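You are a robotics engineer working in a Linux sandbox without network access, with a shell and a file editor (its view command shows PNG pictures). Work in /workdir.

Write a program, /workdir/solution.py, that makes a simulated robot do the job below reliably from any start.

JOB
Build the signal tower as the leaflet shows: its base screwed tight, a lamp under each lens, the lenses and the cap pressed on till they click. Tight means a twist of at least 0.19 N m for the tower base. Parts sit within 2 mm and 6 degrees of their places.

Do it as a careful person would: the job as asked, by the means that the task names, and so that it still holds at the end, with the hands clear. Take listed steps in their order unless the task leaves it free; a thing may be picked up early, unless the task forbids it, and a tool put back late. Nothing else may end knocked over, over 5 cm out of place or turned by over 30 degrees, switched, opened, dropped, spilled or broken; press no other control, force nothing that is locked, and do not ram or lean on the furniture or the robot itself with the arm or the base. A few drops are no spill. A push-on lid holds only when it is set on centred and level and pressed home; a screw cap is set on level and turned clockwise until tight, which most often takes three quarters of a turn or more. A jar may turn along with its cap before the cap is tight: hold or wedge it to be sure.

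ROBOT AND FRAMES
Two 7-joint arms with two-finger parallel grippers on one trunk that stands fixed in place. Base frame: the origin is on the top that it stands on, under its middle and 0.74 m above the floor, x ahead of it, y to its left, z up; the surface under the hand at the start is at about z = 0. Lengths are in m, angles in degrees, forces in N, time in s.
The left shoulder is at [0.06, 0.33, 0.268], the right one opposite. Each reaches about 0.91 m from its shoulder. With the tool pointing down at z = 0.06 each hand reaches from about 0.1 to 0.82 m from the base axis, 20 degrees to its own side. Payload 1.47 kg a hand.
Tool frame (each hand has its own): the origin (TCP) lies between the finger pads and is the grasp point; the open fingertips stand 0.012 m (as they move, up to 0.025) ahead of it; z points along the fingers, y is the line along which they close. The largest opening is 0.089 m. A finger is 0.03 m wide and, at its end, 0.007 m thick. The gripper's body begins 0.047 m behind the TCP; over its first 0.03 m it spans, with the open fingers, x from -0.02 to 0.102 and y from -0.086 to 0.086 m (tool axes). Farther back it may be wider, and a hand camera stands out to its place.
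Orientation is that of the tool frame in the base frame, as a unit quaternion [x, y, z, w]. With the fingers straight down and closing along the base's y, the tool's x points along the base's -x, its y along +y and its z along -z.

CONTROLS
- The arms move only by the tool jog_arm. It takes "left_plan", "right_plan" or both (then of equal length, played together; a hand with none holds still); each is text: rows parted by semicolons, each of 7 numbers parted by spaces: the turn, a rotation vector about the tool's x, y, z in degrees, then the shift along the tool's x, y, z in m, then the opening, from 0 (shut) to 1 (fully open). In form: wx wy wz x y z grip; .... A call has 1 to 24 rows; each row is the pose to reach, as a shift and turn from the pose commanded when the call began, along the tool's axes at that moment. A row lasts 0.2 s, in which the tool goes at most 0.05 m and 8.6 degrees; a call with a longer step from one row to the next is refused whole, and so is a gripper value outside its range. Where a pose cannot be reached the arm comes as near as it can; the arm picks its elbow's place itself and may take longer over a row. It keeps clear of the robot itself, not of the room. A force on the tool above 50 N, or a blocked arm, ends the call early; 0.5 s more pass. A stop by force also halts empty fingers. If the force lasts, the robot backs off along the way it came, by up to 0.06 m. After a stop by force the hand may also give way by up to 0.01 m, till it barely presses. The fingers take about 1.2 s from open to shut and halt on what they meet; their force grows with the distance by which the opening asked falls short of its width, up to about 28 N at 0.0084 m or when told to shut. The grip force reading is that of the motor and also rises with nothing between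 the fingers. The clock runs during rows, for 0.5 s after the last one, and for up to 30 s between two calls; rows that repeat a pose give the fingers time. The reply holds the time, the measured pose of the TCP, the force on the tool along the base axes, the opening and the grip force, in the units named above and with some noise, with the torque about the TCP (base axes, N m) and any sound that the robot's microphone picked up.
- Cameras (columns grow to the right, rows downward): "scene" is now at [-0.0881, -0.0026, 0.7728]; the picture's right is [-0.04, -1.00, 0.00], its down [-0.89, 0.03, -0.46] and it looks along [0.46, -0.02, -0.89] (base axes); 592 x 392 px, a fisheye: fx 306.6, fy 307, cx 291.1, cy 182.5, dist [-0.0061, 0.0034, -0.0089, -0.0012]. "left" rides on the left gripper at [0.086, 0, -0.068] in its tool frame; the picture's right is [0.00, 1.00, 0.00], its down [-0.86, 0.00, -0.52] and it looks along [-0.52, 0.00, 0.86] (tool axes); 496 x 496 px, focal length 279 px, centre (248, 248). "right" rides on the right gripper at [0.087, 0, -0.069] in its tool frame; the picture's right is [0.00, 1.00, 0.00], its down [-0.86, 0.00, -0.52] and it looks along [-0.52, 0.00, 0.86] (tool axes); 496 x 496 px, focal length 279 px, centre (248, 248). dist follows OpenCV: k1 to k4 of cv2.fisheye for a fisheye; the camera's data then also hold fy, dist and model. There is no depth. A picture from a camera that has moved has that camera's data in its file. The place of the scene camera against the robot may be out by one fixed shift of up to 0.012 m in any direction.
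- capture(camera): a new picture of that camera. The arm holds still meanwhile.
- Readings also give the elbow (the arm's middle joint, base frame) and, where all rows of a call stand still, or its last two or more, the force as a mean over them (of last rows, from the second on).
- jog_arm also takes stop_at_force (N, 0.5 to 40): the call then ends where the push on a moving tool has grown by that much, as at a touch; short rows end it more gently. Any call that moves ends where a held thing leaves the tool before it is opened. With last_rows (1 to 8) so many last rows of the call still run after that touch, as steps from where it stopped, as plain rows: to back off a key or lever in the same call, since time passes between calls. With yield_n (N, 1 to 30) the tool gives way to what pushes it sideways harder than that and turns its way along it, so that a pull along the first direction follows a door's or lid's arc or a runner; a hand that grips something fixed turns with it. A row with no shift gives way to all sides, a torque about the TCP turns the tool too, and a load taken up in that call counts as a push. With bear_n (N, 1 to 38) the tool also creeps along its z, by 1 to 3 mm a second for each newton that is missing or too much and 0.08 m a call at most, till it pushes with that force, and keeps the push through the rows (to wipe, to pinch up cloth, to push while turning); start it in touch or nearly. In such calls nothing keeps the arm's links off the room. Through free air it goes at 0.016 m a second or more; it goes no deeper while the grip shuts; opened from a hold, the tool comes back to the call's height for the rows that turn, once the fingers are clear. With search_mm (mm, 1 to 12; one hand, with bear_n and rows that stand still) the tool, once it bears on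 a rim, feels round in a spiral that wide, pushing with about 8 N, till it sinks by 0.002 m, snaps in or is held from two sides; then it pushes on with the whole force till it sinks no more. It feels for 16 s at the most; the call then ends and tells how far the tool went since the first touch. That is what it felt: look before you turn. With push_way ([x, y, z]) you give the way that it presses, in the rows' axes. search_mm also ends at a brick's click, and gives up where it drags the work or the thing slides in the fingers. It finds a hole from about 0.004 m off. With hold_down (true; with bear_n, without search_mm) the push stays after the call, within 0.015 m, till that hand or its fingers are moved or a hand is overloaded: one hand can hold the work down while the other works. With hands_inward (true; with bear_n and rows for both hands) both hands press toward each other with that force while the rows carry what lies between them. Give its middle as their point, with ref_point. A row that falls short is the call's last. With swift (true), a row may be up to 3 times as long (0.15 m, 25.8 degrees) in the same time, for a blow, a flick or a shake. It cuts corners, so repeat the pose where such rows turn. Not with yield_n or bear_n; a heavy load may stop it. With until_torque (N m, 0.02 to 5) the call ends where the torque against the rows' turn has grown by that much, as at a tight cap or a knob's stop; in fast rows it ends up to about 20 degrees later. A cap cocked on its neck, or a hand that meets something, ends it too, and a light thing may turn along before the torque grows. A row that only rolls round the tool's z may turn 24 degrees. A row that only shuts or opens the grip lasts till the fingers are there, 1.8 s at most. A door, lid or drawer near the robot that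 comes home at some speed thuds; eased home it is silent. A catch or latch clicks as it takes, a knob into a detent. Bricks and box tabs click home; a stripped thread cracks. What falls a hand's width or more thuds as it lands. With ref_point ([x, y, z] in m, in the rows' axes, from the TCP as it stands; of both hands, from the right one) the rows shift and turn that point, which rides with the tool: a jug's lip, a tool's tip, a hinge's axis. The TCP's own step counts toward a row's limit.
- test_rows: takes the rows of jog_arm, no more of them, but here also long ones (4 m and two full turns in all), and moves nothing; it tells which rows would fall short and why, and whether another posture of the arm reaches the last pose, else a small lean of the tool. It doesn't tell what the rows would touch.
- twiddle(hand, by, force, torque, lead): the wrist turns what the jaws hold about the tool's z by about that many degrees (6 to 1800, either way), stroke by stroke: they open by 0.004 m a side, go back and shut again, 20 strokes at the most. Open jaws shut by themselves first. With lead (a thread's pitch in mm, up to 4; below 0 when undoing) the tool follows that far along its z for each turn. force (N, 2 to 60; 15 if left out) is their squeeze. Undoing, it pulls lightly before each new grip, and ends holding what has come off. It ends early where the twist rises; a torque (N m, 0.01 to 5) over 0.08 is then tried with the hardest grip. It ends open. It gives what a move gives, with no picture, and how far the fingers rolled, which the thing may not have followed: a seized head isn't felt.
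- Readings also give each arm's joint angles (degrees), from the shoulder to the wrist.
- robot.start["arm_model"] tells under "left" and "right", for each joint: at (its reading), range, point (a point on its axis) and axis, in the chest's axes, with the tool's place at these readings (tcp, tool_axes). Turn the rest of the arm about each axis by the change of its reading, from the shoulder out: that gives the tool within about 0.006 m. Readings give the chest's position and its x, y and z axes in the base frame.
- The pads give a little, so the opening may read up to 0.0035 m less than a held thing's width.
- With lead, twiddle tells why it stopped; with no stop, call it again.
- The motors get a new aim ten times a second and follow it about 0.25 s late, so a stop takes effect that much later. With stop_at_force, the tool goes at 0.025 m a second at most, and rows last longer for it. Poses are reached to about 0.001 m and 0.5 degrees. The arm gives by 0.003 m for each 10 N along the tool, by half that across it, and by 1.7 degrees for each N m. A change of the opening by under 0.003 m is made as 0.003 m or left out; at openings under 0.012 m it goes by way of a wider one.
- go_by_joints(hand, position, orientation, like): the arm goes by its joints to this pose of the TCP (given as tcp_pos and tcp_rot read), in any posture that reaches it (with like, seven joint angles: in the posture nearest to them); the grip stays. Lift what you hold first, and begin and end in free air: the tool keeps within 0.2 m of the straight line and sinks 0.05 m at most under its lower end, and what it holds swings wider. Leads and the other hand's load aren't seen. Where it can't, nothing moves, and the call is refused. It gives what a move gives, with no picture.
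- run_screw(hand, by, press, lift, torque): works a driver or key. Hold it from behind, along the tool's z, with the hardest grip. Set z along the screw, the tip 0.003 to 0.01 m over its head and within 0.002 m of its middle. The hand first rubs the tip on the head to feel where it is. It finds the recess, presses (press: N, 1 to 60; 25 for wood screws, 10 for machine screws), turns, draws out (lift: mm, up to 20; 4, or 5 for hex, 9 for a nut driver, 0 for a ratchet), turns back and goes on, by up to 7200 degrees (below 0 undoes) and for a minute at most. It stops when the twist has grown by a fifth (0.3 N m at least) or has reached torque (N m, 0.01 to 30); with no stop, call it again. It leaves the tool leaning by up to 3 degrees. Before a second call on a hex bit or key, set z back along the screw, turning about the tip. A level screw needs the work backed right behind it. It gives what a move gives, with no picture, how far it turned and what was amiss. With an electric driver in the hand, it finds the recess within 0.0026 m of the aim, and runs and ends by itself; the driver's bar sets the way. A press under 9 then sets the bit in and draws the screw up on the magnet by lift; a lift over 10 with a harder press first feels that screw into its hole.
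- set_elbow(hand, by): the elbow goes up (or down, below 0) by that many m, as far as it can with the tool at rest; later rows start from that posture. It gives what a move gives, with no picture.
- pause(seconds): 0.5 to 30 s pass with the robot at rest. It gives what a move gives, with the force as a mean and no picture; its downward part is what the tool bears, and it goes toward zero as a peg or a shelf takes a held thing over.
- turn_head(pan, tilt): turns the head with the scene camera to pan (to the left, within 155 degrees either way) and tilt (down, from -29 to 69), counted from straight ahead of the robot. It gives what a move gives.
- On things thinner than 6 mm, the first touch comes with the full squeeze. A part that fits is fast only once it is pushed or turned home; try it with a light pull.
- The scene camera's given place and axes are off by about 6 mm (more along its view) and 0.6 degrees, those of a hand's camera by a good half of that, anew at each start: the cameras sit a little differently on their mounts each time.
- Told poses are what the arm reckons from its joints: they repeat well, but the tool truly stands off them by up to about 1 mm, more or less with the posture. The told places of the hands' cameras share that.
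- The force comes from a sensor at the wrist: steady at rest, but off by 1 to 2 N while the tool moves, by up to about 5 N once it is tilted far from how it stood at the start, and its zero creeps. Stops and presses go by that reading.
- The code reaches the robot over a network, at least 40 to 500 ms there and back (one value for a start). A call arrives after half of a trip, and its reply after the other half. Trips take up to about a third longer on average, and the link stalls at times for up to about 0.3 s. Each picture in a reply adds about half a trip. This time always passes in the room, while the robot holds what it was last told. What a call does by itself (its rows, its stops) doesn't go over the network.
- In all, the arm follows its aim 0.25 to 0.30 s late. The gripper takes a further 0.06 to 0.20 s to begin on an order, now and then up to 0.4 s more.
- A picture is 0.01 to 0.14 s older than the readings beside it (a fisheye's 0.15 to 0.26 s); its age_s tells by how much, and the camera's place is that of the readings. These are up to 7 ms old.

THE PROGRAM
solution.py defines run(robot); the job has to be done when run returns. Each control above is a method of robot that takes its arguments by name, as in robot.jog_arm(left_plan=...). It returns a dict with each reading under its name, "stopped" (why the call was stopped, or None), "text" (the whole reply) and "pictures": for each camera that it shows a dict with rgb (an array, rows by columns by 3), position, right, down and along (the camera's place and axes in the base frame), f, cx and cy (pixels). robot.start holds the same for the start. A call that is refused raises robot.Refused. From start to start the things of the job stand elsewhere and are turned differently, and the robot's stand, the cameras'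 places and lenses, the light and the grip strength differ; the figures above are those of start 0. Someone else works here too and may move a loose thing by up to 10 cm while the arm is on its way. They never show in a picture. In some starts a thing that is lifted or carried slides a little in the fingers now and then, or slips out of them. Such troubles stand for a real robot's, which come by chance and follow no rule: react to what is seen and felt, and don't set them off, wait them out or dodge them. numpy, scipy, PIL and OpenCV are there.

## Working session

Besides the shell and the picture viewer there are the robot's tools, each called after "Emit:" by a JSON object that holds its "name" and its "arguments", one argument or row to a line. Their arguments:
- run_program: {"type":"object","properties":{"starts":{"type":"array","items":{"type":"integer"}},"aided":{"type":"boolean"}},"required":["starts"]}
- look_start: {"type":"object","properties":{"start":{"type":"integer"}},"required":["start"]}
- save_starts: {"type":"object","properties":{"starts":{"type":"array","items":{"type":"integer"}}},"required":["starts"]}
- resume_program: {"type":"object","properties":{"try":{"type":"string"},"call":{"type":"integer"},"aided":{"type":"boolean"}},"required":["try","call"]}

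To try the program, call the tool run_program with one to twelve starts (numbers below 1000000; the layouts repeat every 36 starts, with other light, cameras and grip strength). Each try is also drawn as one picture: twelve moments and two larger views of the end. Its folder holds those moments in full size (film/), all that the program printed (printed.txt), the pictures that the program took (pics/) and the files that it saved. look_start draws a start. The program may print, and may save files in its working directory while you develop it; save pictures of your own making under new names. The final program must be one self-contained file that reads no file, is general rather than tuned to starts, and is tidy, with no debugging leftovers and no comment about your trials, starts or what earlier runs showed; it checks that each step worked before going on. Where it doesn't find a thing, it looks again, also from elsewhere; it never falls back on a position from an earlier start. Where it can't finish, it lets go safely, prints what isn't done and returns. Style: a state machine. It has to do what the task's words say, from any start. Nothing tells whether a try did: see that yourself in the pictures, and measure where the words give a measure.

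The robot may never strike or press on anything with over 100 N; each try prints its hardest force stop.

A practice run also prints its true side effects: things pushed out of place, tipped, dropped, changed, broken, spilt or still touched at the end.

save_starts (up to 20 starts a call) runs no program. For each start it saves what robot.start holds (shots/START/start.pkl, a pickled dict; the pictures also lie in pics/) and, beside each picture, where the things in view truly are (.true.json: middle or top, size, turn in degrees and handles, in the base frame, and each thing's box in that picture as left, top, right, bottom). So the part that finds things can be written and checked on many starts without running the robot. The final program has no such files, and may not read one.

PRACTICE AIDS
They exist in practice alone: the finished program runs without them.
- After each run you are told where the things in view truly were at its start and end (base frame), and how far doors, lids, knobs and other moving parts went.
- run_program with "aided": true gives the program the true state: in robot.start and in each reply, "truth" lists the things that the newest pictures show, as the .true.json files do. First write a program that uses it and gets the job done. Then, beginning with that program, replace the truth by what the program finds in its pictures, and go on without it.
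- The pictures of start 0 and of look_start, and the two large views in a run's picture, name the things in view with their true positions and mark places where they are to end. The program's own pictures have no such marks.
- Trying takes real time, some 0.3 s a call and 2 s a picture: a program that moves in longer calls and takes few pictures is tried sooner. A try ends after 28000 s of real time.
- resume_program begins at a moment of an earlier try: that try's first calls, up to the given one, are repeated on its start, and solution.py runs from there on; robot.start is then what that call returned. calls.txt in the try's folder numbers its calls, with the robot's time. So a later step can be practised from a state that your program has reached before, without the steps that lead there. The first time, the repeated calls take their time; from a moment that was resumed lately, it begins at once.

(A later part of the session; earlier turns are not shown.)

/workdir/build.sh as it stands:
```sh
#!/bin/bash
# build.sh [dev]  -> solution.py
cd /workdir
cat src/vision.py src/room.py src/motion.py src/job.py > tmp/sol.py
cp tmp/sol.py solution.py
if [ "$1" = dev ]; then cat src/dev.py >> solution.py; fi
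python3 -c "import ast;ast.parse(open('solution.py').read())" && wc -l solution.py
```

```bash
cd /workdir && python3 tmp/t47.py 073 "[[0.278,0.005],[0.191,0.007],[0.343,-0.024],[0.306,0.095],[0.347,-0.013],[0.18,0.05],[0.246,0.011],[0.262,0.009],[0.279,0.034],[0.347,-0.018],[0.191,-0.029],[0.223,-0.019]]" && cp tmp/a.png tmp/lamps073.png; echo 164; sed -n 40,150p runs/073_start164/calls.txt | tr '\n' ';'; echo; grep -n "def screw" -A60 solution.py
```

```text
164
40 92.5 s capture;41 98.1 s jog_arm;42 98.3 s capture;43 103.2 s jog_arm;44 103.4 s capture;45 105.7 s jog_arm;46 109.1 s jog_arm;47 111.2 s jog_arm;48 112.6 s jog_arm;49 115.9 s jog_arm;50 116.2 s capture;51 119.3 s jog_arm;52 119.5 s capture;53 123.1 s jog_arm;54 123.3 s capture;55 126.3 s jog_arm;56 128.1 s jog_arm;57 128.4 s capture;58 133.6 s jog_arm;59 134.9 s jog_arm;60 136.3 s jog_arm;61 137.7 s jog_arm;62 139.1 s jog_arm;63 140.4 s jog_arm;64 141.8 s jog_arm;65 143.2 s jog_arm;66 145.0 s jog_arm;67 146.3 s jog_arm;68 147.9 s jog_arm;69 149.3 s jog_arm;70 153.4 s jog_arm;71 222.4 s twiddle;72 227.4 s jog_arm;73 240.8 s twiddle;74 242.4 s jog_arm;75 244.6 s jog_arm;76 247.9 s jog_arm;77 249.3 s jog_arm;78 250.7 s jog_arm;79 253.7 s jog_arm;80 255.6 s go_by_joints;81 260.6 s jog_arm;82 260.9 s capture;83 263.3 s jog_arm;84 263.5 s capture;85 272.5 s jog_arm;86 272.7 s capture;87 276.7 s jog_arm;88 276.9 s capture;89 283.8 s jog_arm;90 284.0 s capture;91 289.4 s jog_arm;92 289.6 s capture;93 292.2 s jog_arm;94 294.9 s jog_arm;95 296.5 s jog_arm;96 297.9 s jog_arm;97 301.9 s jog_arm;98 302.1 s capture;99 304.2 s jog_arm;100 305.6 s jog_arm;101 310.0 s jog_arm;102 311.4 s jog_arm;103 312.7 s jog_arm;104 314.1 s jog_arm;105 315.5 s jog_arm;106 316.9 s jog_arm;107 318.2 s jog_arm;108 319.6 s jog_arm;109 321.0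 s jog_arm;110 322.4 s jog_arm;111 323.7 s jog_arm;112 325.1 s jog_arm;113 326.9 s jog_arm;114 328.3 s jog_arm;115 329.6 s jog_arm;116 331.5 s jog_arm;117 331.7 s capture;118 334.1 s jog_arm;119 334.4 s capture;120 340.9 s jog_arm;121 341.9 s go_by_joints;122 345.9 s jog_arm;123 346.2 s capture;124 350.6 s jog_arm;125 350.8 s capture;126 352.6 s jog_arm;127 356.0 s jog_arm;128 358.1 s jog_arm;129 359.5 s jog_arm;130 363.2 s jog_arm;131 363.4 s capture;132 366.4 s jog_arm;133 368.0 s jog_arm;134 368.2 s capture;135 372.6 s jog_arm;136 374.0 s jog_arm;137 375.4 s jog_arm;138 376.9 s jog_arm;139 378.4 s jog_arm;140 380.3 s jog_arm;141 381.7 s jog_arm;142 384.7 s jog_arm;143 386.1 s jog_arm;144 387.4 s jog_arm;145 388.8 s jog_arm;146 390.2 s jog_arm;147 391.6 s jog_arm;148 392.9 s jog_arm;149 394.3 s jog_arm;150 395.7 s jog_arm;
1694:    def screw(self):
1695-        """Runs the base down its thread, then tightens it while bearing down on the foot."""
1696-        hand, shape = self.hand, SHAPES["base"]
1697-        width = 2 * shape.radius
1698-        pose = self.over_tower(BASE_LOOSE + shape.height - 0.031, width)
1699-        hand.opening = width + FINGER_ROOM
1700-        hand.move(pose.at_height(max(hand.aim.point[2], pose.point[2] + 0.045)))
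1701-        if hand.feel(pose.point[2], 5, 0.003):
1702-            raise Trouble("the fingers met something over the base")
1703-        for _ in range(3):
1704-            if hand.drive("twiddle", by=1320, force=25, torque=0.15, lead=1000 * THREAD_PITCH):
1705-                break
1706-            hand.move(pose.at_height(hand.pose.point[2]))
1707-        pose = hand.unwound(pose.shifted((BASE_SEAT - BASE_LOOSE) * UP))
1708-        for _ in range(6):
1709-            hand.move(pose)
1710-            slack = hand.reading("wrist_torque")[2]
1711-            hand.set_opening(0.0)
1712-            missing = TIGHT_TORQUE + slack - hand.reading("wrist_torque")[2]
1713-            hand.jog(line(pose, pose.turned(-59), turn=3), bear_n=12, until_torque=max(float(missing), 0.05))
1714-            hand.aim = hand.pose
1715-            hand.jog([hand.aim.turned(-3)] * 3)       # takes up the wrist's spring-back, to read the twist
1716-            self.twist = hand.reading("wrist_torque")[2] - slack
1717-            hand.set_opening(width + FINGER_ROOM)
1718-            if self.twist > LEAST_TWIST:
1719-                self.fastened = True
1720-                hand.withdraw()
1721-                return State.INSPECT
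1722-        raise Trouble("the base doesn't come tight")
1723-
1724-    def press(self):
1725-        """Presses on the part's top with the shut fingers till it clicks."""
1726-        hand = self.hand
1727-        pose = self.over_tower(self.room.on_tower(self.room.tower + [self.wanted]).top[2], 0.0)
1728-        hand.move(pose.at_height(max(hand.aim.point[2], pose.point[2] + 0.022)))
1729-        hand.set_opening(0.0)
1730-        for force in CLICK_FORCES:
1731-            hand.move(pose.shifted(0.012 * UP))
1732-            if hand.feel(pose.point[2] + 0.0035):       # it stands too high to be in its seat
1733-                hand.rise(0.009)
1734-                return State.INSPECT
1735-            hand.push(pose.point[2] - 0.005, force)
1736-            hand.rise(0.009)
1737-            if self.heard("snap") > self.clicks:
1738-                break
1739-        self.fastened = True
1740-        return State.INSPECT
1741-
1742-    def inspect(self):
1743-        """Looks at the tower's top from above and from aslant, and goes on from what stands there."""
1744-        room = self.room
1745-        stage, found = self.measure_tower()
1746-        if not stage:
1747-            self.count_attempt()
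1748-            was = room.foot.centre
1749-            self.seek_foot(was)
1750-            return State.INSPECT if apart(was, room.foot.centre) > 0.005 else State.CLEAR
1751-        if len(stage) <= len(room.tower):
1752-            room.tower = list(stage)
1753-            return State.CHOOSE
1754-        goal = room.on_tower(stage)
```

View /workdir/tmp/lamps073.png

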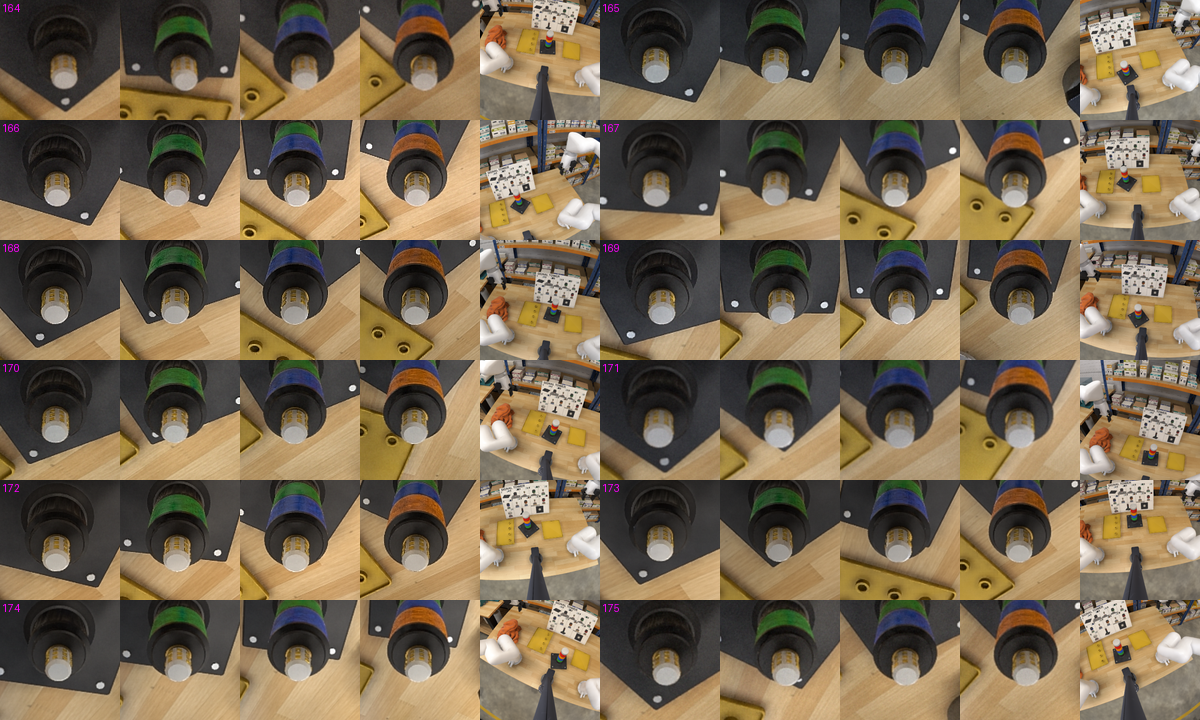

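View /workdir/runs/073_start171/film.png

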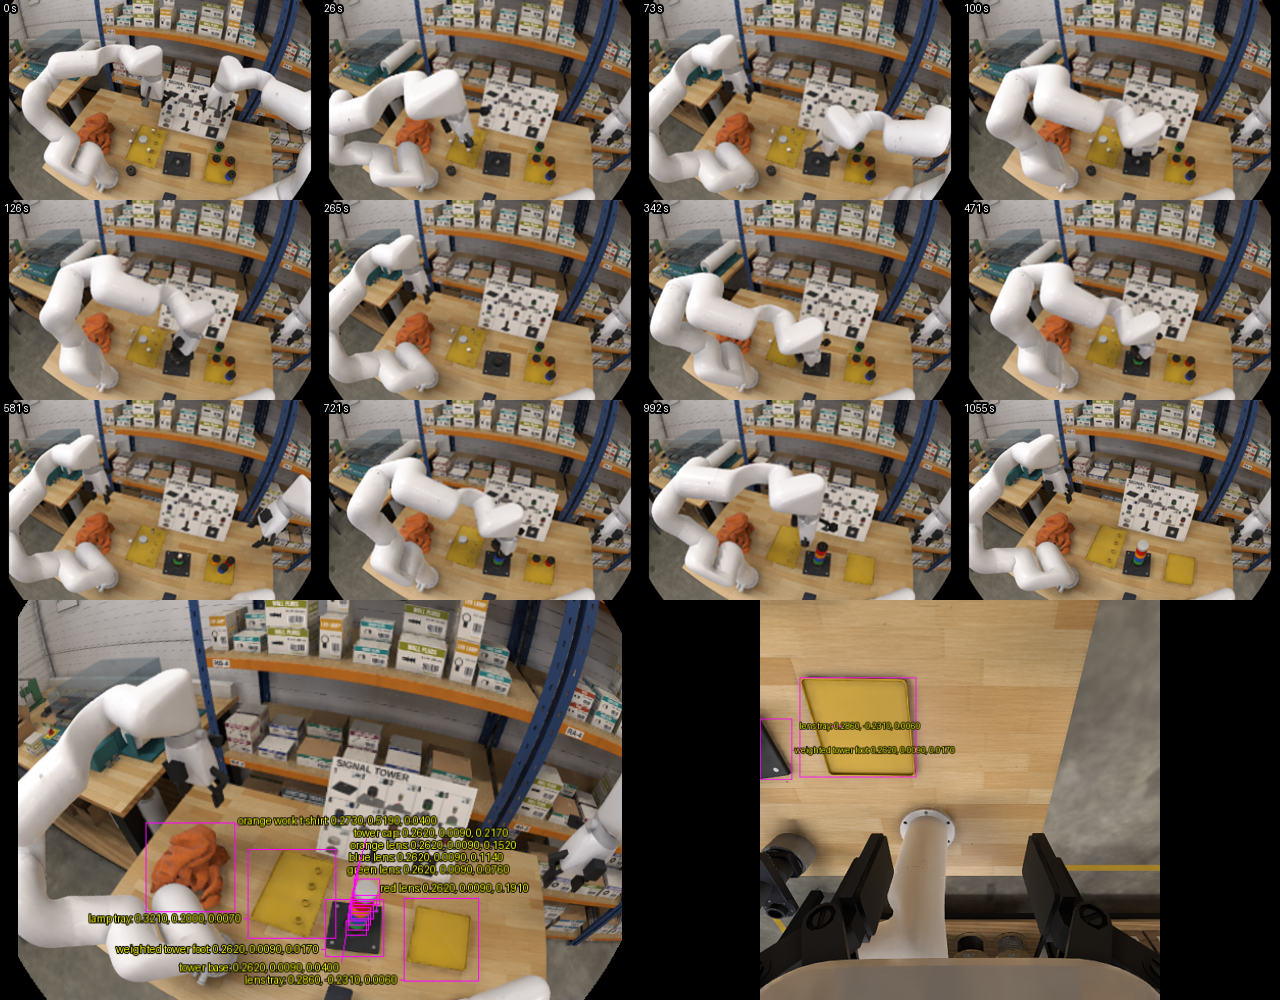

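```bash
cd /workdir && cat > solution.py <<'E'
def run(robot):
    print(robot.start["text"][:1100])
    print("stopped:", robot.start["stopped"])
E
ls runs/073_start171/pics | grep png | tr '\n' ' '; grep -n "capture" runs/073_start171/calls.txt | awk '{printf "%s:%s ", $1,$2}'; echo; grep -n "fell short" -B28 -A8 tmp/final_v3.py | sed -n 1,90p
```

```text
000_left.png 000_right.png 000_scene.png 008_left.png 011_left.png 013_left.png 016_left.png 021_right.png 024_right.png 026_right.png 029_right.png 032_right.png 034_right.png 037_right.png 040_right.png 046_left.png 048_left.png 051_left.png 054_left.png 057_left.png 059_left.png 068_left.png 071_left.png 103_left.png 105_left.png 108_left.png 110_left.png 117_left.png 136_left.png 139_left.png 143_right.png 145_right.png 152_right.png 156_right.png 182_right.png 184_right.png 188_left.png 191_left.png 197_left.png 211_left.png 213_left.png 218_right.png 220_right.png 222_right.png 224_right.png 226_right.png 233_left.png 240_right.png 242_right.png 251_right.png 253_right.png 255_right.png 257_right.png 264_right.png 267_right.png 291_right.png 293_right.png 298_left.png 300_left.png 306_left.png 320_left.png 322_left.png 326_right.png 328_right.png 335_right.png 338_right.png 363_right.png 365_right.png 369_left.png 371_left.png 378_left.png 391_left.png 393_left.png 397_right.png 400_right.png 406_right.png 409_right.png 436_right.png 438_right.png 442_left.png 444_left.png 451_left.png 454_left.png 480_left.png 483_left.png 6:6:15.4 8:8:19.1 10:10:23.1 12:12:26.8 16:16:35.3 18:18:39.0 20:20:43.1 22:22:46.9 24:24:59.2 26:26:63.8 28:28:68.5 30:30:73.2 34:34:86.0 36:36:90.8 38:38:95.5 40:40:100.2 42:42:106.6 44:44:111.9 50:50:126.6 53:53:131.9 79:79:273.4 81:81:276.5 83:83:288.4 85:85:293.9 91:91:307.3 109:109:339.4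 111:111:342.5 115:115:354.7 117:117:360.2 123:123:374.6 126:126:380.0 150:150:424.5 152:152:427.6 156:156:443.0 158:158:447.6 164:164:460.2 177:177:485.5 179:179:488.7 183:183:501.0 185:185:505.8 187:187:511.5 189:189:516.5 191:191:522.8 197:197:542.3 203:203:560.1 205:205:568.2 213:213:589.4 215:215:592.6 217:217:598.6 219:219:604.3 225:225:618.8 228:228:624.5 251:251:667.3 253:253:670.4 257:257:684.1 259:259:689.6 265:265:702.9 278:278:728.4 280:280:731.5 284:284:744.3 286:286:748.7 292:292:762.7 295:295:768.0 319:319:812.4 321:321:815.5 325:325:828.8 327:327:833.2 333:333:846.4 346:346:871.7 348:348:874.9 352:352:886.6 354:354:891.2 360:360:905.9 363:363:911.2 389:389:958.7 391:391:961.9 395:395:974.1 397:397:978.9 403:403:992.0 406:406:996.7 432:432:1043.4 434:434:1046.5 
1051-            part, axes = poses[first:first + ROWS_A_CALL], self.aim.axes
1052-            rows = [np.r_[Rotation.from_matrix(axes.T @ pose.axes).as_rotvec(degrees=True),
1053-                          (pose.point - self.aim.point) @ axes, self.opening / FULL_GAP] for pose in part]
1054-            plan = ";".join(" ".join(f"{value:.6f}" for value in row) for row in rows)
1055-            stopped = self.call("jog_arm", **{f"{self.side}_plan": plan}, **options)["stopped"]
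1056-            self.aim = self.pose if stopped else part[-1]
1057-            if stopped:
1058-                return stopped
1059-        return None
1060-
1061-    def way_to(self, pose, shift=ROW_SHIFT):
1062-        return line(self.unwound(self.aim), self.unwound(pose), shift)
1063-
1064-    def follow(self, poses):
1065-        """Goes through these poses in free air and checks that it has arrived, with what it held."""
1066-        goal, gap = poses[-1], self.gap
1067-        for _ in range(3):
1068-            stopped = self.jog(poses + [goal] * 2)
1069-            if self.load is not None and self.gap < gap - 0.004:
1070-                raise Trouble(f"the {self.load.kind} slipped out")
1071-            if stopped:
1072-                raise Trouble(f"the {self.side} arm was stopped: {stopped.partition(';')[0]}")
1073-            here = self.pose.wound_like(goal.turn)
1074-            if max(np.linalg.norm(here.point - goal.point), np.linalg.norm(here.wrist - goal.wrist) / 2) < 0.0018:
1075-                self.aim, self.free_force = goal.toward(here, 0.25), self.reading("ft_force")
1076-                return
1077-            self.aim = here
1078-            poses = self.way_to(goal)
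1079:        raise Trouble(f"the {self.side} arm fell short")
1080-
1081-    def move(self, pose):
1082-        self.follow(self.way_to(pose))
1083-
1084-    def rise(self, height):
1085-        self.move(self.aim.shifted(height * UP))
1086-
1087-    def feel(self, z, force=3.0, pace=0.0008):
```

Emit:
{"name": "resume_program", "arguments": {
  "try": "073_start164",
  "call": 74
}}

```text
start 164: the program ran to its end; ended at 243 s after 0 calls; force stops 0; side effects: none; picture: runs/074_start164/film.png
truly, at the start (base frame, m): weighted tower foot middle [0.278, 0.005, 0.017], turned -82.0 degrees; plug-in lamp middle [0.312, 0.199, 0.02], turned 79.0 degrees; plug-in lamp middle [0.35, 0.309, 0.016], turned -96.0 degrees; plug-in lamp middle [0.415, 0.295, 0.016], turned -109.0 degrees; tower base middle [0.253, 0.229, 0.024], turned 90.0 degrees; green lens middle [0.416, -0.215, 0.022], turned -151.0 degrees; blue lens middle [0.25, -0.179, 0.026], turned 90.0 degrees; orange lens middle [0.332, -0.179, 0.026], turned 90.0 degrees; red lens middle [0.296, -0.274, 0.026], turned 13.0 degrees; tower cap middle [0.405, 0.219, 0.014], turned 103.0 degrees; signal tower leaflet middle [0.561, -0.01, 0.133], turned -90.0 degrees; lamp tray middle [0.309, 0.193, 0.007], turned -90.0 degrees; box of terminals middle [0.748, -0.169, 0.215], turned -90.0 degrees; box of crimp lugs middle [0.738, -0.015, 0.2], turned -91.0 degrees; lens tray middle [0.291, -0.22, 0.006], turned -90.0 degrees; box of wood screws middle [0.733, 0.126, 0.17], turned -91.0 degrees
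truly, at the end (base frame, m): weighted tower foot middle [0.278, 0.005, 0.017], turned -82.0 degrees; plug-in lamp middle [0.312, 0.199, 0.02], turned 79.0 degrees; plug-in lamp middle [0.35, 0.309, 0.016], turned -96.0 degrees; plug-in lamp middle [0.415, 0.295, 0.016], turned -109.0 degrees; tower base middle [0.278, 0.005, 0.04], turned 76.0 degrees; green lens middle [0.416, -0.215, 0.022], turned -151.0 degrees; blue lens middle [0.25, -0.179, 0.026], turned 90.0 degrees; orange lens middle [0.332, -0.179, 0.026], turned 90.0 degrees; red lens middle [0.296, -0.274, 0.026], turned 13.0 degrees; tower cap middle [0.405, 0.219, 0.014], turned 103.0 degrees; lamp tray middle [0.309, 0.193, 0.007], turned -90.0 degrees; lens tray middle [0.291, -0.22, 0.006], turned -90.0 degrees; signal tower leaflet middle [0.561, -0.01, 0.133], turned -90.0 degrees
time_s: 242.4
left_tcp_pos: [0.2797, 0.005, 0.0519]
left_tcp_rot: [0.866, -0.501, 0.0, 0.001]
left_ft_force: [-0.2, -0.2, 0.1]
left_mean force: [-0.05, -0.25, 0.15]
left_wrist_torque: [0.03, -0.03, 0.0]
left_finger_gap: 0.0659
left_gripper_force: 0.0
left_joint angles: [36.5, 5.0, 19.1, 145.1, -3.0, 30.1, -2.1]
left_elbow: [0.11, 0.2721, 0.5559]
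right_tcp_pos: [0.3005, -0.3998, 0.3398]
right_tcp_rot: [1.0, 0.0, 0.0, 0.003]
right_ft_force: [-0.4, -0.4, -0.1]
right_mean force: [-0.34, -0.38, -0.09]
right_wrist_torque: [0.06, -0.06, 0.0]
right_finger_gap: 0.0888
right_gripper_force: 0.1
right_joint angles: [22.5, -50.5, -22.6, 134.6, -17.5, 93.6, 6.6]
right_elbow: [-0.1131, -0.423, 0.4923]
left joints allow a turn about the tool's z of: [210.0, -180.0]
chest position: [0.0001, -0.0, 0.268]
chest axes: [[1.0, 0.0, 0.0], [0.0, 1.0, 0.0], [0.0, 0.0, 1.0]]
head pan, tilt: [11.7, 68.8]
stopped: None
```

Emit:
{"name": "resume_program", "arguments": {
  "try": "073_start164",
  "call": 75
}}

```text
start 164: the program ran to its end; ended at 245 s after 0 calls; force stops 0; side effects: st unit is still touched; picture: runs/075_start164/film.png
truly, at the start (base frame, m): weighted tower foot middle [0.278, 0.005, 0.017], turned -82.0 degrees; plug-in lamp middle [0.312, 0.199, 0.02], turned 79.0 degrees; plug-in lamp middle [0.35, 0.309, 0.016], turned -96.0 degrees; plug-in lamp middle [0.415, 0.295, 0.016], turned -109.0 degrees; tower base middle [0.253, 0.229, 0.024], turned 90.0 degrees; green lens middle [0.416, -0.215, 0.022], turned -151.0 degrees; blue lens middle [0.25, -0.179, 0.026], turned 90.0 degrees; orange lens middle [0.332, -0.179, 0.026], turned 90.0 degrees; red lens middle [0.296, -0.274, 0.026], turned 13.0 degrees; tower cap middle [0.405, 0.219, 0.014], turned 103.0 degrees; signal tower leaflet middle [0.561, -0.01, 0.133], turned -90.0 degrees; lamp tray middle [0.309, 0.193, 0.007], turned -90.0 degrees; box of terminals middle [0.748, -0.169, 0.215], turned -90.0 degrees; box of crimp lugs middle [0.738, -0.015, 0.2], turned -91.0 degrees; lens tray middle [0.291, -0.22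, 0.006], turned -90.0 degrees; box of wood screws middle [0.733, 0.126, 0.17], turned -91.0 degrees
truly, at the end (base frame, m): weighted tower foot middle [0.278, 0.005, 0.017], turned -82.0 degrees; plug-in lamp middle [0.225, 0.151, 0.02], turned -90.0 degrees; plug-in lamp middle [0.312, 0.199, 0.02], turned 79.0 degrees; plug-in lamp middle [0.35, 0.309, 0.016], turned -96.0 degrees; plug-in lamp middle [0.415, 0.295, 0.016], turned -109.0 degrees; tower base middle [0.278, 0.005, 0.04], turned 76.0 degrees; green lens middle [0.416, -0.215, 0.022], turned -151.0 degrees; blue lens middle [0.25, -0.179, 0.026], turned 90.0 degrees; orange lens middle [0.332, -0.179, 0.026], turned 90.0 degrees; red lens middle [0.296, -0.274, 0.026], turned 13.0 degrees; tower cap middle [0.405, 0.219, 0.014], turned 103.0 degrees; lamp tray middle [0.309, 0.193, 0.007], turned -90.0 degrees; lens tray middle [0.291, -0.22, 0.006], turned -90.0 degrees; signal tower leaflet middle [0.561, -0.01, 0.133], turned -90.0 degrees
time_s: 244.6
left_tcp_pos: [0.2781, 0.0039, 0.0526]
left_tcp_rot: [0.865, -0.502, -0.001, 0.002]
left_ft_force: [-2.5, -0.8, 2.5]
left_mean force: [-2.06, -0.71, 1.73]
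left_wrist_torque: [-0.14, 0.01, -0.13]
left_finger_gap: 0.0499
left_gripper_force: 27.8
left_joint angles: [36.5, 5.0, 19.2, 144.9, -2.7, 30.5, -2.1]
left_elbow: [0.11, 0.2721, 0.5559]
right_tcp_pos: [0.3004, -0.3998, 0.3398]
right_tcp_rot: [1.0, 0.0, 0.0, 0.003]
right_ft_force: [-0.3, -0.5, -0.1]
right_mean force: [-0.3, -0.41, -0.1]
right_wrist_torque: [0.07, -0.04, 0.0]
right_finger_gap: 0.0888
right_gripper_force: 0.1
right_joint angles: [22.5, -50.5, -22.6, 134.6, -17.5, 93.6, 6.6]
right_elbow: [-0.1131, -0.423, 0.4923]
left joints allow a turn about the tool's z of: [210.0, -180.0]
chest position: [0.0001, -0.0, 0.268]
chest axes: [[1.0, 0.0, 0.0], [0.0, 1.0, 0.0], [0.0, 0.0, 1.0]]
head pan, tilt: [11.7, 68.8]
stopped: None
```

Emit:
{"name": "resume_program", "arguments": {
  "try": "073_start164",
  "call": 76
}}

```text
start 164: the program ran to its end; ended at 248 s after 0 calls; force stops 0; side effects: st unit is still touched; picture: runs/076_start164/film.png
truly, at the start (base frame, m): weighted tower foot middle [0.278, 0.005, 0.017], turned -82.0 degrees; plug-in lamp middle [0.312, 0.199, 0.02], turned 79.0 degrees; plug-in lamp middle [0.35, 0.309, 0.016], turned -96.0 degrees; plug-in lamp middle [0.415, 0.295, 0.016], turned -109.0 degrees; tower base middle [0.253, 0.229, 0.024], turned 90.0 degrees; green lens middle [0.416, -0.215, 0.022], turned -151.0 degrees; blue lens middle [0.25, -0.179, 0.026], turned 90.0 degrees; orange lens middle [0.332, -0.179, 0.026], turned 90.0 degrees; red lens middle [0.296, -0.274, 0.026], turned 13.0 degrees; tower cap middle [0.405, 0.219, 0.014], turned 103.0 degrees; signal tower leaflet middle [0.561, -0.01, 0.133], turned -90.0 degrees; lamp tray middle [0.309, 0.193, 0.007], turned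 -90.0 degrees; box of terminals middle [0.748, -0.169, 0.215], turned -90.0 degrees; box of crimp lugs middle [0.738, -0.015, 0.2], turned -91.0 degrees; lens tray middle [0.291, -0.22, 0.006], turned -90.0 degrees; box of wood screws middle [0.733, 0.126, 0.17], turned -91.0 degrees
truly, at the end (base frame, m): weighted tower foot middle [0.278, 0.005, 0.017], turned -82.0 degrees; plug-in lamp middle [0.225, 0.151, 0.02], turned -90.0 degrees; plug-in lamp middle [0.312, 0.199, 0.02], turned 79.0 degrees; plug-in lamp middle [0.35, 0.309, 0.016], turned -96.0 degrees; plug-in lamp middle [0.415, 0.295, 0.016], turned -109.0 degrees; tower base middle [0.278, 0.005, 0.04], turned 62.0 degrees; green lens middle [0.416, -0.215, 0.022], turned -151.0 degrees; blue lens middle [0.25, -0.179, 0.026], turned 90.0 degrees; orange lens middle [0.332, -0.179, 0.026], turned 90.0 degrees; red lens middle [0.296, -0.274, 0.026], turned 13.0 degrees; tower cap middle [0.405, 0.219, 0.014], turned 103.0 degrees; lamp tray middle [0.309, 0.193, 0.007], turned -90.0 degrees; lens tray middle [0.291, -0.22, 0.006], turned -90.0 degrees; signal tower leaflet middle [0.561, -0.01, 0.133], turned -90.0 degrees
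time_s: 247.9
left_tcp_pos: [0.278, 0.0027, 0.0523]
left_tcp_rot: [0.783, -0.623, -0.003, 0.005]
left_ft_force: [0.0, -2.1, -0.1]
left_wrist_torque: [0.02, 0.09, -0.28]
left_finger_gap: 0.0496
left_gripper_force: 28.1
left_joint angles: [35.0, 5.3, 20.7, 144.6, -2.4, 30.6, -19.3]
left_elbow: [0.1121, 0.2708, 0.5551]
right_tcp_pos: [0.3004, -0.3999, 0.3396]
right_tcp_rot: [1.0, 0.0, 0.0, 0.003]
right_ft_force: [-0.3, -0.5, -0.1]
right_wrist_torque: [0.07, -0.05, 0.0]
right_finger_gap: 0.0888
right_gripper_force: 0.0
right_joint angles: [22.5, -50.5, -22.6, 134.6, -17.5, 93.6, 6.6]
right_elbow: [-0.1129, -0.423, 0.4921]
left joints allow a turn about the tool's z of: [160.0, -190.0]
chest position: [0.0001, -0.0, 0.268]
chest axes: [[1.0, 0.0, 0.0], [0.0, 1.0, 0.0], [0.0, 0.0, 1.0]]
head pan, tilt: [11.7, 68.8]
stopped in row 8 (left hand): the torque grew by the amount asked; the commanded pose is now the measured one
stopped: stopped in row 8 (left hand): the torque grew by the amount asked; the commanded pose is now the measured one
```

Emit:
{"name": "resume_program", "arguments": {
  "try": "073_start164",
  "call": 77
}}

```text
start 164: the program ran to its end; ended at 249 s after 0 calls; force stops 0; side effects: st unit is still touched; picture: runs/077_start164/film.png
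truly, at the start (base frame, m): weighted tower foot middle [0.278, 0.005, 0.017], turned -82.0 degrees; plug-in lamp middle [0.312, 0.199, 0.02], turned 79.0 degrees; plug-in lamp middle [0.35, 0.309, 0.016], turned -96.0 degrees; plug-in lamp middle [0.415, 0.295, 0.016], turned -109.0 degrees; tower base middle [0.253, 0.229, 0.024], turned 90.0 degrees; green lens middle [0.416, -0.215, 0.022], turned -151.0 degrees; blue lens middle [0.25, -0.179, 0.026], turned 90.0 degrees; orange lens middle [0.332, -0.179, 0.026], turned 90.0 degrees; red lens middle [0.296, -0.274, 0.026], turned 13.0 degrees; tower cap middle [0.405, 0.219, 0.014], turned 103.0 degrees; signal tower leaflet middle [0.561, -0.01, 0.133], turned -90.0 degrees; lamp tray middle [0.309, 0.193, 0.007], turned -90.0 degrees; box of terminals middle [0.748, -0.169, 0.215], turned -90.0 degrees; box of crimp lugs middle [0.738, -0.015, 0.2], turned -91.0 degrees; lens tray middle [0.291, -0.22, 0.006], turned -90.0 degrees; box of wood screws middle [0.733, 0.126, 0.17], turned -91.0 degrees
truly, at the end (base frame, m): weighted tower foot middle [0.278, 0.005, 0.017], turned -82.0 degrees; plug-in lamp middle [0.225, 0.151, 0.02], turned -90.0 degrees; plug-in lamp middle [0.312, 0.199, 0.02], turned 79.0 degrees; plug-in lamp middle [0.35, 0.309, 0.016], turned -96.0 degrees; plug-in lamp middle [0.415, 0.295, 0.016], turned -109.0 degrees; tower base middle [0.278, 0.005, 0.04], turned 60.0 degrees; green lens middle [0.416, -0.215, 0.022], turned -151.0 degrees; blue lens middle [0.25, -0.179, 0.026], turned 90.0 degrees; orange lens middle [0.332, -0.179, 0.026], turned 90.0 degrees; red lens middle [0.296, -0.274, 0.026], turned 13.0 degrees; tower cap middle [0.405, 0.219, 0.014], turned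 103.0 degrees; lamp tray middle [0.309, 0.193, 0.007], turned -90.0 degrees; lens tray middle [0.291, -0.22, 0.006], turned -90.0 degrees; signal tower leaflet middle [0.561, -0.01, 0.133], turned -90.0 degrees
time_s: 249.3
left_tcp_pos: [0.278, 0.0027, 0.0523]
left_tcp_rot: [0.774, -0.633, -0.003, 0.005]
left_ft_force: [-0.3, -4.2, 0.1]
left_mean force: [-0.32, -4.08, 0.1]
left_wrist_torque: [0.04, 0.27, 0.57]
left_finger_gap: 0.0496
left_gripper_force: 28.1
left_joint angles: [34.9, 5.3, 20.8, 144.6, -2.4, 30.6, -20.8]
left_elbow: [0.112, 0.2711, 0.5549]
right_tcp_pos: [0.3005, -0.3999, 0.3398]
right_tcp_rot: [1.0, 0.0, 0.0, 0.003]
right_ft_force: [-0.2, -0.5, -0.1]
right_mean force: [-0.31, -0.45, -0.17]
right_wrist_torque: [0.07, -0.04, 0.0]
right_finger_gap: 0.0888
right_gripper_force: 0.1
right_joint angles: [22.5, -50.5, -22.6, 134.6, -17.5, 93.6, 6.6]
right_elbow: [-0.1131, -0.423, 0.4923]
left joints allow a turn about the tool's z of: [190.0, -200.0]
chest position: [0.0001, -0.0, 0.268]
chest axes: [[1.0, 0.0, 0.0], [0.0, 1.0, 0.0], [0.0, 0.0, 1.0]]
head pan, tilt: [11.7, 68.8]
stopped: None
```

Emit:
{"name": "resume_program", "arguments": {
  "try": "072_start152",
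  "call": 65
}}

```text
start 152: the program ran to its end; ended at 210 s after 0 calls; force stops 0; side effects: none; picture: runs/078_start152/film.png
truly, at the start (base frame, m): weighted tower foot middle [0.192, 0.092, 0.017], turned 124.0 degrees; plug-in lamp middle [0.327, 0.303, 0.02], turned 143.0 degrees; plug-in lamp middle [0.247, 0.274, 0.02], turned -30.0 degrees; plug-in lamp middle [0.303, 0.349, 0.02], turned 96.0 degrees; plug-in lamp middle [0.329, 0.413, 0.016], turned 42.0 degrees; green lens middle [0.332, -0.161, 0.026], turned 90.0 degrees; blue lens middle [0.415, -0.175, 0.022], turned -99.0 degrees; orange lens middle [0.332, -0.079, 0.026], turned 90.0 degrees; red lens middle [0.256, -0.127, 0.026], turned -103.0 degrees; tower cap middle [0.384, 0.342, 0.014], turned 86.0 degrees; signal tower leaflet middle [0.569, 0.079, 0.133], turned -91.0 degrees; box of crimp lugs middle [0.738, 0.085, 0.2], turned -91.0 degrees; orange work t-shirt middle [0.272, 0.619, 0.04], its own corners (two of the hem, then the upper outer ends) [[0.151, 0.622, 0.002], [0.282, 0.631, 0.002], [0.175, 0.506, 0.009], [0.187, 0.683, 0.001]], the middle of its top edge [0.388, 0.593, 0.005], 14% lying open; box of crimp lugs middle [0.738, 0.517, 0.16], turned -91.0 degrees; box of terminals middle [0.748, -0.069, 0.215], turned -90.0 degrees; box of wood screws middle [0.733, 0.644, 0.23], turned -91.0 degrees
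truly, at the end (base frame, m): weighted tower foot middle [0.192, 0.092, 0.017], turned 124.0 degrees; plug-in lamp middle [0.327, 0.303, 0.02], turned 143.0 degrees; plug-in lamp middle [0.303, 0.349, 0.02], turned 96.0 degrees; plug-in lamp middle [0.329, 0.413, 0.016], turned 42.0 degrees; green lens middle [0.332, -0.161, 0.026], turned 90.0 degrees; blue lens middle [0.415, -0.175, 0.022], turned -99.0 degrees; orange lens middle [0.332, -0.079, 0.026], turned 90.0 degrees; red lens middle [0.256, -0.127, 0.026], turned -103.0 degrees; tower cap middle [0.384, 0.342, 0.014], turned 86.0 degrees; lens tray middle [0.291, -0.12, 0.006], turned -90.0 degrees; lamp tray middle [0.321, 0.3, 0.007], turned -90.0 degrees; signal tower leaflet middle [0.569, 0.079, 0.133], turned -91.0 degrees
time_s: 210.2
left_tcp_pos: [0.1921, 0.0923, 0.053]
left_tcp_rot: [0.648, 0.762, -0.006, 0.0]
left_ft_force: [-0.1, 0.6, -0.8]
left_mean force: [-0.03, 0.63, -0.76]
left_wrist_torque: [-0.08, -0.02, 0.01]
left_finger_gap: 0.0731
left_gripper_force: 0.1
left_joint angles: [104.7, -24.8, -52.9, 166.9, -35.6, 33.9, -175.6]
left_elbow: [0.1241, 0.411, 0.5471]
right_tcp_pos: [0.3, -0.3999, 0.3399]
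right_tcp_rot: [1.0, 0.001, 0.002, 0.0]
right_ft_force: [0.5, -0.3, 0.5]
right_mean force: [0.35, -0.27, 0.45]
right_wrist_torque: [0.04, 0.06, 0.0]
right_finger_gap: 0.0887
right_gripper_force: 0.1
right_joint angles: [22.4, -50.8, -22.7, 134.6, -17.4, 93.5, 6.3]
right_elbow: [-0.1139, -0.424, 0.491]
chest position: [0.0001, -0.0001, 0.268]
chest axes: [[1.0, 0.0, 0.0], [0.0, 1.0, 0.0], [0.0, 0.0, 1.0]]
head pan, tilt: [1.8, 54.4]
fingers rolled: 1050.0
strokes: 7
stopped: None
```

Emit:
{"name": "resume_program", "arguments": {
  "try": "072_start152",
  "call": 67
}}

```text
start 152: the program ran to its end; ended at 213 s after 0 calls; force stops 0; side effects: none; picture: runs/079_start152/film.png
truly, at the start (base frame, m): weighted tower foot middle [0.192, 0.092, 0.017], turned 124.0 degrees; plug-in lamp middle [0.327, 0.303, 0.02], turned 143.0 degrees; plug-in lamp middle [0.247, 0.274, 0.02], turned -30.0 degrees; plug-in lamp middle [0.303, 0.349, 0.02], turned 96.0 degrees; plug-in lamp middle [0.329, 0.413, 0.016], turned 42.0 degrees; green lens middle [0.332, -0.161, 0.026], turned 90.0 degrees; blue lens middle [0.415, -0.175, 0.022], turned -99.0 degrees; orange lens middle [0.332, -0.079, 0.026], turned 90.0 degrees; red lens middle [0.256, -0.127, 0.026], turned -103.0 degrees; tower cap middle [0.384, 0.342, 0.014], turned 86.0 degrees; signal tower leaflet middle [0.569, 0.079, 0.133], turned -91.0 degrees; box of crimp lugs middle [0.738, 0.085, 0.2], turned -91.0 degrees; orange work t-shirt middle [0.272, 0.619, 0.04], its own corners (two of the hem, then the upper outer ends) [[0.151, 0.622, 0.002], [0.282, 0.631, 0.002], [0.175, 0.506, 0.009], [0.187, 0.683, 0.001]], the middle of its top edge [0.388, 0.593, 0.005], 14%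 lying open; box of crimp lugs middle [0.738, 0.517, 0.16], turned -91.0 degrees; box of terminals middle [0.748, -0.069, 0.215], turned -90.0 degrees; box of wood screws middle [0.733, 0.644, 0.23], turned -91.0 degrees
truly, at the end (base frame, m): weighted tower foot middle [0.192, 0.092, 0.017], turned 124.0 degrees; plug-in lamp middle [0.327, 0.303, 0.02], turned 143.0 degrees; plug-in lamp middle [0.247, 0.274, 0.02], turned -30.0 degrees; plug-in lamp middle [0.303, 0.349, 0.02], turned 96.0 degrees; tower base middle [0.192, 0.092, 0.04], turned -93.0 degrees; green lens middle [0.332, -0.161, 0.026], turned 90.0 degrees; blue lens middle [0.415, -0.175, 0.022], turned -99.0 degrees; orange lens middle [0.332, -0.079, 0.026], turned 90.0 degrees; red lens middle [0.256, -0.127, 0.026], turned -103.0 degrees; tower cap middle [0.384, 0.342, 0.014], turned 86.0 degrees; lens tray middle [0.291, -0.12, 0.006], turned -90.0 degrees; lamp tray middle [0.321, 0.3, 0.007], turned -90.0 degrees; signal tower leaflet middle [0.569, 0.079, 0.133], turned -91.0 degrees
time_s: 213.1
left_tcp_pos: [0.1899, 0.0916, 0.054]
left_tcp_rot: [0.83, 0.558, -0.004, -0.001]
left_ft_force: [0.6, 0.7, -1.1]
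left_wrist_torque: [-0.1, 0.09, 0.01]
left_finger_gap: 0.0664
left_gripper_force: 0.0
left_joint angles: [138.2, -115.4, -81.9, 160.6, -91.1, 116.3, -175.5]
left_elbow: [0.2942, 0.47, 0.1491]
left hand out of reach, approached as far as the arm can: row 1 (row 1: joint 2, 7 at its end (1 is at the shoulder); short by 0.001 m and 7.0 degrees)
right_tcp_pos: [0.3001, -0.3999, 0.3401]
right_tcp_rot: [1.0, 0.001, 0.002, 0.0]
right_ft_force: [0.3, -0.4, 0.7]
right_wrist_torque: [0.05, 0.01, 0.01]
right_finger_gap: 0.0887
right_gripper_force: 0.1
right_joint angles: [22.4, -50.8, -22.7, 134.6, -17.4, 93.5, 6.3]
right_elbow: [-0.1139, -0.4239, 0.491]
left joints allow a turn about the tool's z of: [0.0, -350.0]
chest position: [0.0001, -0.0001, 0.268]
chest axes: [[1.0, 0.0, 0.0], [0.0, 1.0, 0.0], [0.0, 0.0, 1.0]]
head pan, tilt: [1.8, 54.4]
stopped: None
```

```bash
cd /workdir && ./build.sh && cmp solution.py tmp/final_v3.py && echo restored; cat runs/078_start152/printed.txt | tail -8; grep -n "^class Pose" -A95 solution.py; grep -n "^class Hand" -A75 solution.py
```

```text
1836 solution.py
restored
right_joint angles: [22.4, -50.8, -22.7, 134.6, -17.4, 93.5, 6.3]
right_elbow: [-0.1139, -0.424, 0.491]
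chest position: [0.0001, -0.0001, 0.268]
chest axes: [[1.0, 0.0, 0.0], [0.0, 1.0, 0.0], [0.0, 0.0, 1.0]]
head pan, tilt: [1.8, 54.4]
fingers rolled: 1050.0
strokes: 7
stopped: None
927:class Pose:
928-    """A pose of the tool: its camera lies toward the azimuth turn, and it leans to that side."""
929-    point: np.ndarray
930-    turn: float
931-    lean: float = 0.0
932-    roll: float = 0.0
933-
934-    @property
935-    def axes(self):
936-        return Rotation.from_euler("ZYX", [self.turn, self.lean, self.roll + 180], degrees=True).as_matrix()
937-
938-    @property
939-    def wrist(self):
940-        return self.to_base([0, 0, -WRIST_LENGTH])
941-
942-    def to_base(self, local):
943-        return self.point + np.asarray(local) @ self.axes.T
944-
945-    def shifted(self, shift):
946-        return replace(self, point=self.point + shift)
947-
948-    def turned(self, angle):
949-        return replace(self, turn=self.turn + angle)
950-
951-    def at_height(self, z):
952-        return replace(self, point=np.r_[self.point[:2], z])
953-
954-    def toward(self, other, share):
955-        return Pose(*(a + share * (b - a) for a, b in zip(astuple(self), astuple(other))))
956-
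957-    def wound_like(self, turn):
958-        """The same pose, with its turn counted within half a turn of this one."""
959-        return replace(self, turn=turn + wrap(self.turn - turn))
960-
961-    def with_point(self, local, point):
962-        """This pose, shifted so that a point of the tool's frame comes to the given point."""
963-        return self.shifted(point - self.to_base(local))
964-
965-    def holds(self, part):
966-        """The part in the tool's frame."""
967-        return part.moved((part.centre - self.point) @ self.axes, part.axis @ self.axes)
968-
969-    def carries(self, load):
970-        """A part given in the tool's frame, in the base frame."""
971-        return load.moved(self.to_base(load.centre), self.axes @ load.axis)
972-
973-
974-def line(start, end, shift=ROW_SHIFT, turn=ROW_TURN):
975-    """Evenly spaced poses after start, up to end."""
976-    swing = np.linalg.norm(np.subtract(astuple(end)[1:], astuple(start)[1:]))
977-    count = int(max(np.linalg.norm(end.point - start.point) / shift, swing / turn)) + 1
978-    return [start.toward(end, share) for share in np.arange(1, count + 1) / count]
979-
980-
981-def tip_reach(gap):
982-    """How far the fingertips stand ahead of the TCP at this opening."""
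983-    return float(np.interp(gap, [0, 0.018, 0.036, 0.05, 0.0707, 0.0888],
984-                           [0.0245, 0.0254, 0.0245, 0.0231, 0.0186, 0.012]))
985-
986-
987-def hand_points(*gaps):
988-    """Points on the hand's surface in the tool's frame, with the fingers at each of these openings."""
989-    points = [(x, side * (gap / 2 + out), tip_reach(gap) - back) for gap in gaps for side in (1, -1)
990-              for x in np.linspace(-0.015, 0.015, 5) for out, back in FINGER_PROFILE]
991-    points += [(x, y, -0.047) for x in np.linspace(-0.02, 0.104, 7) for y in np.linspace(-0.045, 0.045, 5)]
992-    points += [(x, y, z) for x, z in CAMERA_PROFILE for y in (-0.015, 0.015)]
993-    points += [(-0.056, y, z) for y in (-0.02, 0.02) for z in (-0.085, -0.12)]
994-    wrist = [circle(np.array([0, 0, z]), 0.05 if z > -0.19 else 0.06, count=12) for z in np.arange(-0.08, -0.31, -0.04)]
995-    return np.vstack([points] + wrist)
996-
997-
998-class Hand:
999-    """One arm with its gripper and camera."""
1000-
1001-    def __init__(self, side, robot, readings):
1002-        self.side, self.robot, self.readings = side, robot, readings
1003-        self.shoulder = PEDESTALS[side] + SHOULDER_HEIGHT * UP
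1004-        self.sign = np.sign(self.shoulder[1])
1005-        self.parking = Pose(np.array([0.30, 0.40 * self.sign, 0.34]), 0.0)
1006-        self.mount = np.zeros(6)
1007-        self.tints = []             # of the wood in its camera's wide views
1008-        self.opening = FULL_GAP
1009-        self.load = None            # the held part, in the tool's frame
1010-        self.aim = self.pose        # the commanded pose, from which rows count
1011-        self.free_force = self.reading("ft_force")      # what it read when it last stood in free air
1012-        self.heard = ""
1013-
1014-    def reading(self, name):
1015-        return np.array(self.readings[f"{self.side}_{name}"], float)
1016-
1017-    @property
1018-    def gap(self):
1019-        return float(self.reading("finger_gap"))
1020-
1021-    @property
1022-    def pose(self):
998:class Hand:
999-    """One arm with its gripper and camera."""
1000-
1001-    def __init__(self, side, robot, readings):
1002-        self.side, self.robot, self.readings = side, robot, readings
1003-        self.shoulder = PEDESTALS[side] + SHOULDER_HEIGHT * UP
1004-        self.sign = np.sign(self.shoulder[1])
1005-        self.parking = Pose(np.array([0.30, 0.40 * self.sign, 0.34]), 0.0)
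1006-        self.mount = np.zeros(6)
1007-        self.tints = []             # of the wood in its camera's wide views
1008-        self.opening = FULL_GAP
1009-        self.load = None            # the held part, in the tool's frame
1010-        self.aim = self.pose        # the commanded pose, from which rows count
1011-        self.free_force = self.reading("ft_force")      # what it read when it last stood in free air
1012-        self.heard = ""
1013-
1014-    def reading(self, name):
1015-        return np.array(self.readings[f"{self.side}_{name}"], float)
1016-
1017-    @property
1018-    def gap(self):
1019-        return float(self.reading("finger_gap"))
1020-
1021-    @property
1022-    def pose(self):
1023-        turn, lean, roll = Rotation.from_quat(self.reading("tcp_rot")).as_euler("ZYX", degrees=True)
1024-        return Pose(self.reading("tcp_pos"), turn, lean, wrap(roll - 180))
1025-
1026-    def call(self, control, **arguments):
1027-        """Runs a control of the robot and keeps its readings and sounds."""
1028-        try:
1029-            reply = getattr(self.robot, control)(**arguments)
1030-        except self.robot.Refused as refusal:
1031-            raise Trouble(f"{control} was refused: {refusal}") from refusal
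1032-        self.readings.update(reply)
1033-        self.heard += reply["text"].partition("heard:")[2].partition("\n")[0]
1034-        return reply
1035-
1036-    def look(self):
1037-        picture = self.call("capture", camera=self.side)["pictures"][self.side]
1038-        if picture["position"][2] > WIDE_VIEW or not self.tints:
1039-            self.tints.append(wood_tint(picture["rgb"]))
1040-        return View(picture, np.median(self.tints, axis=0), self.mount, self.gap, holding=self.load is not None)
1041-
1042-    def drive(self, control, **arguments):
1043-        """Runs a control that picks its own way."""
1044-        stopped = self.call(control, hand=self.side, **arguments)["stopped"]
1045-        self.aim = self.pose
1046-        return stopped
1047-
1048-    def jog(self, poses, **options):
1049-        """Goes through these poses; returns why it was stopped, or None."""
1050-        for first in range(0, len(poses), ROWS_A_CALL):
1051-            part, axes = poses[first:first + ROWS_A_CALL], self.aim.axes
1052-            rows = [np.r_[Rotation.from_matrix(axes.T @ pose.axes).as_rotvec(degrees=True),
1053-                          (pose.point - self.aim.point) @ axes, self.opening / FULL_GAP] for pose in part]
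1054-            plan = ";".join(" ".join(f"{value:.6f}" for value in row) for row in rows)
1055-            stopped = self.call("jog_arm", **{f"{self.side}_plan": plan}, **options)["stopped"]
1056-            self.aim = self.pose if stopped else part[-1]
1057-            if stopped:
1058-                return stopped
1059-        return None
1060-
1061-    def way_to(self, pose, shift=ROW_SHIFT):
1062-        return line(self.unwound(self.aim), self.unwound(pose), shift)
1063-
1064-    def follow(self, poses):
1065-        """Goes through these poses in free air and checks that it has arrived, with what it held."""
1066-        goal, gap = poses[-1], self.gap
1067-        for _ in range(3):
1068-            stopped = self.jog(poses + [goal] * 2)
1069-            if self.load is not None and self.gap < gap - 0.004:
1070-                raise Trouble(f"the {self.load.kind} slipped out")
1071-            if stopped:
1072-                raise Trouble(f"the {self.side} arm was stopped: {stopped.partition(';')[0]}")
1073-            here = self.pose.wound_like(goal.turn)
```

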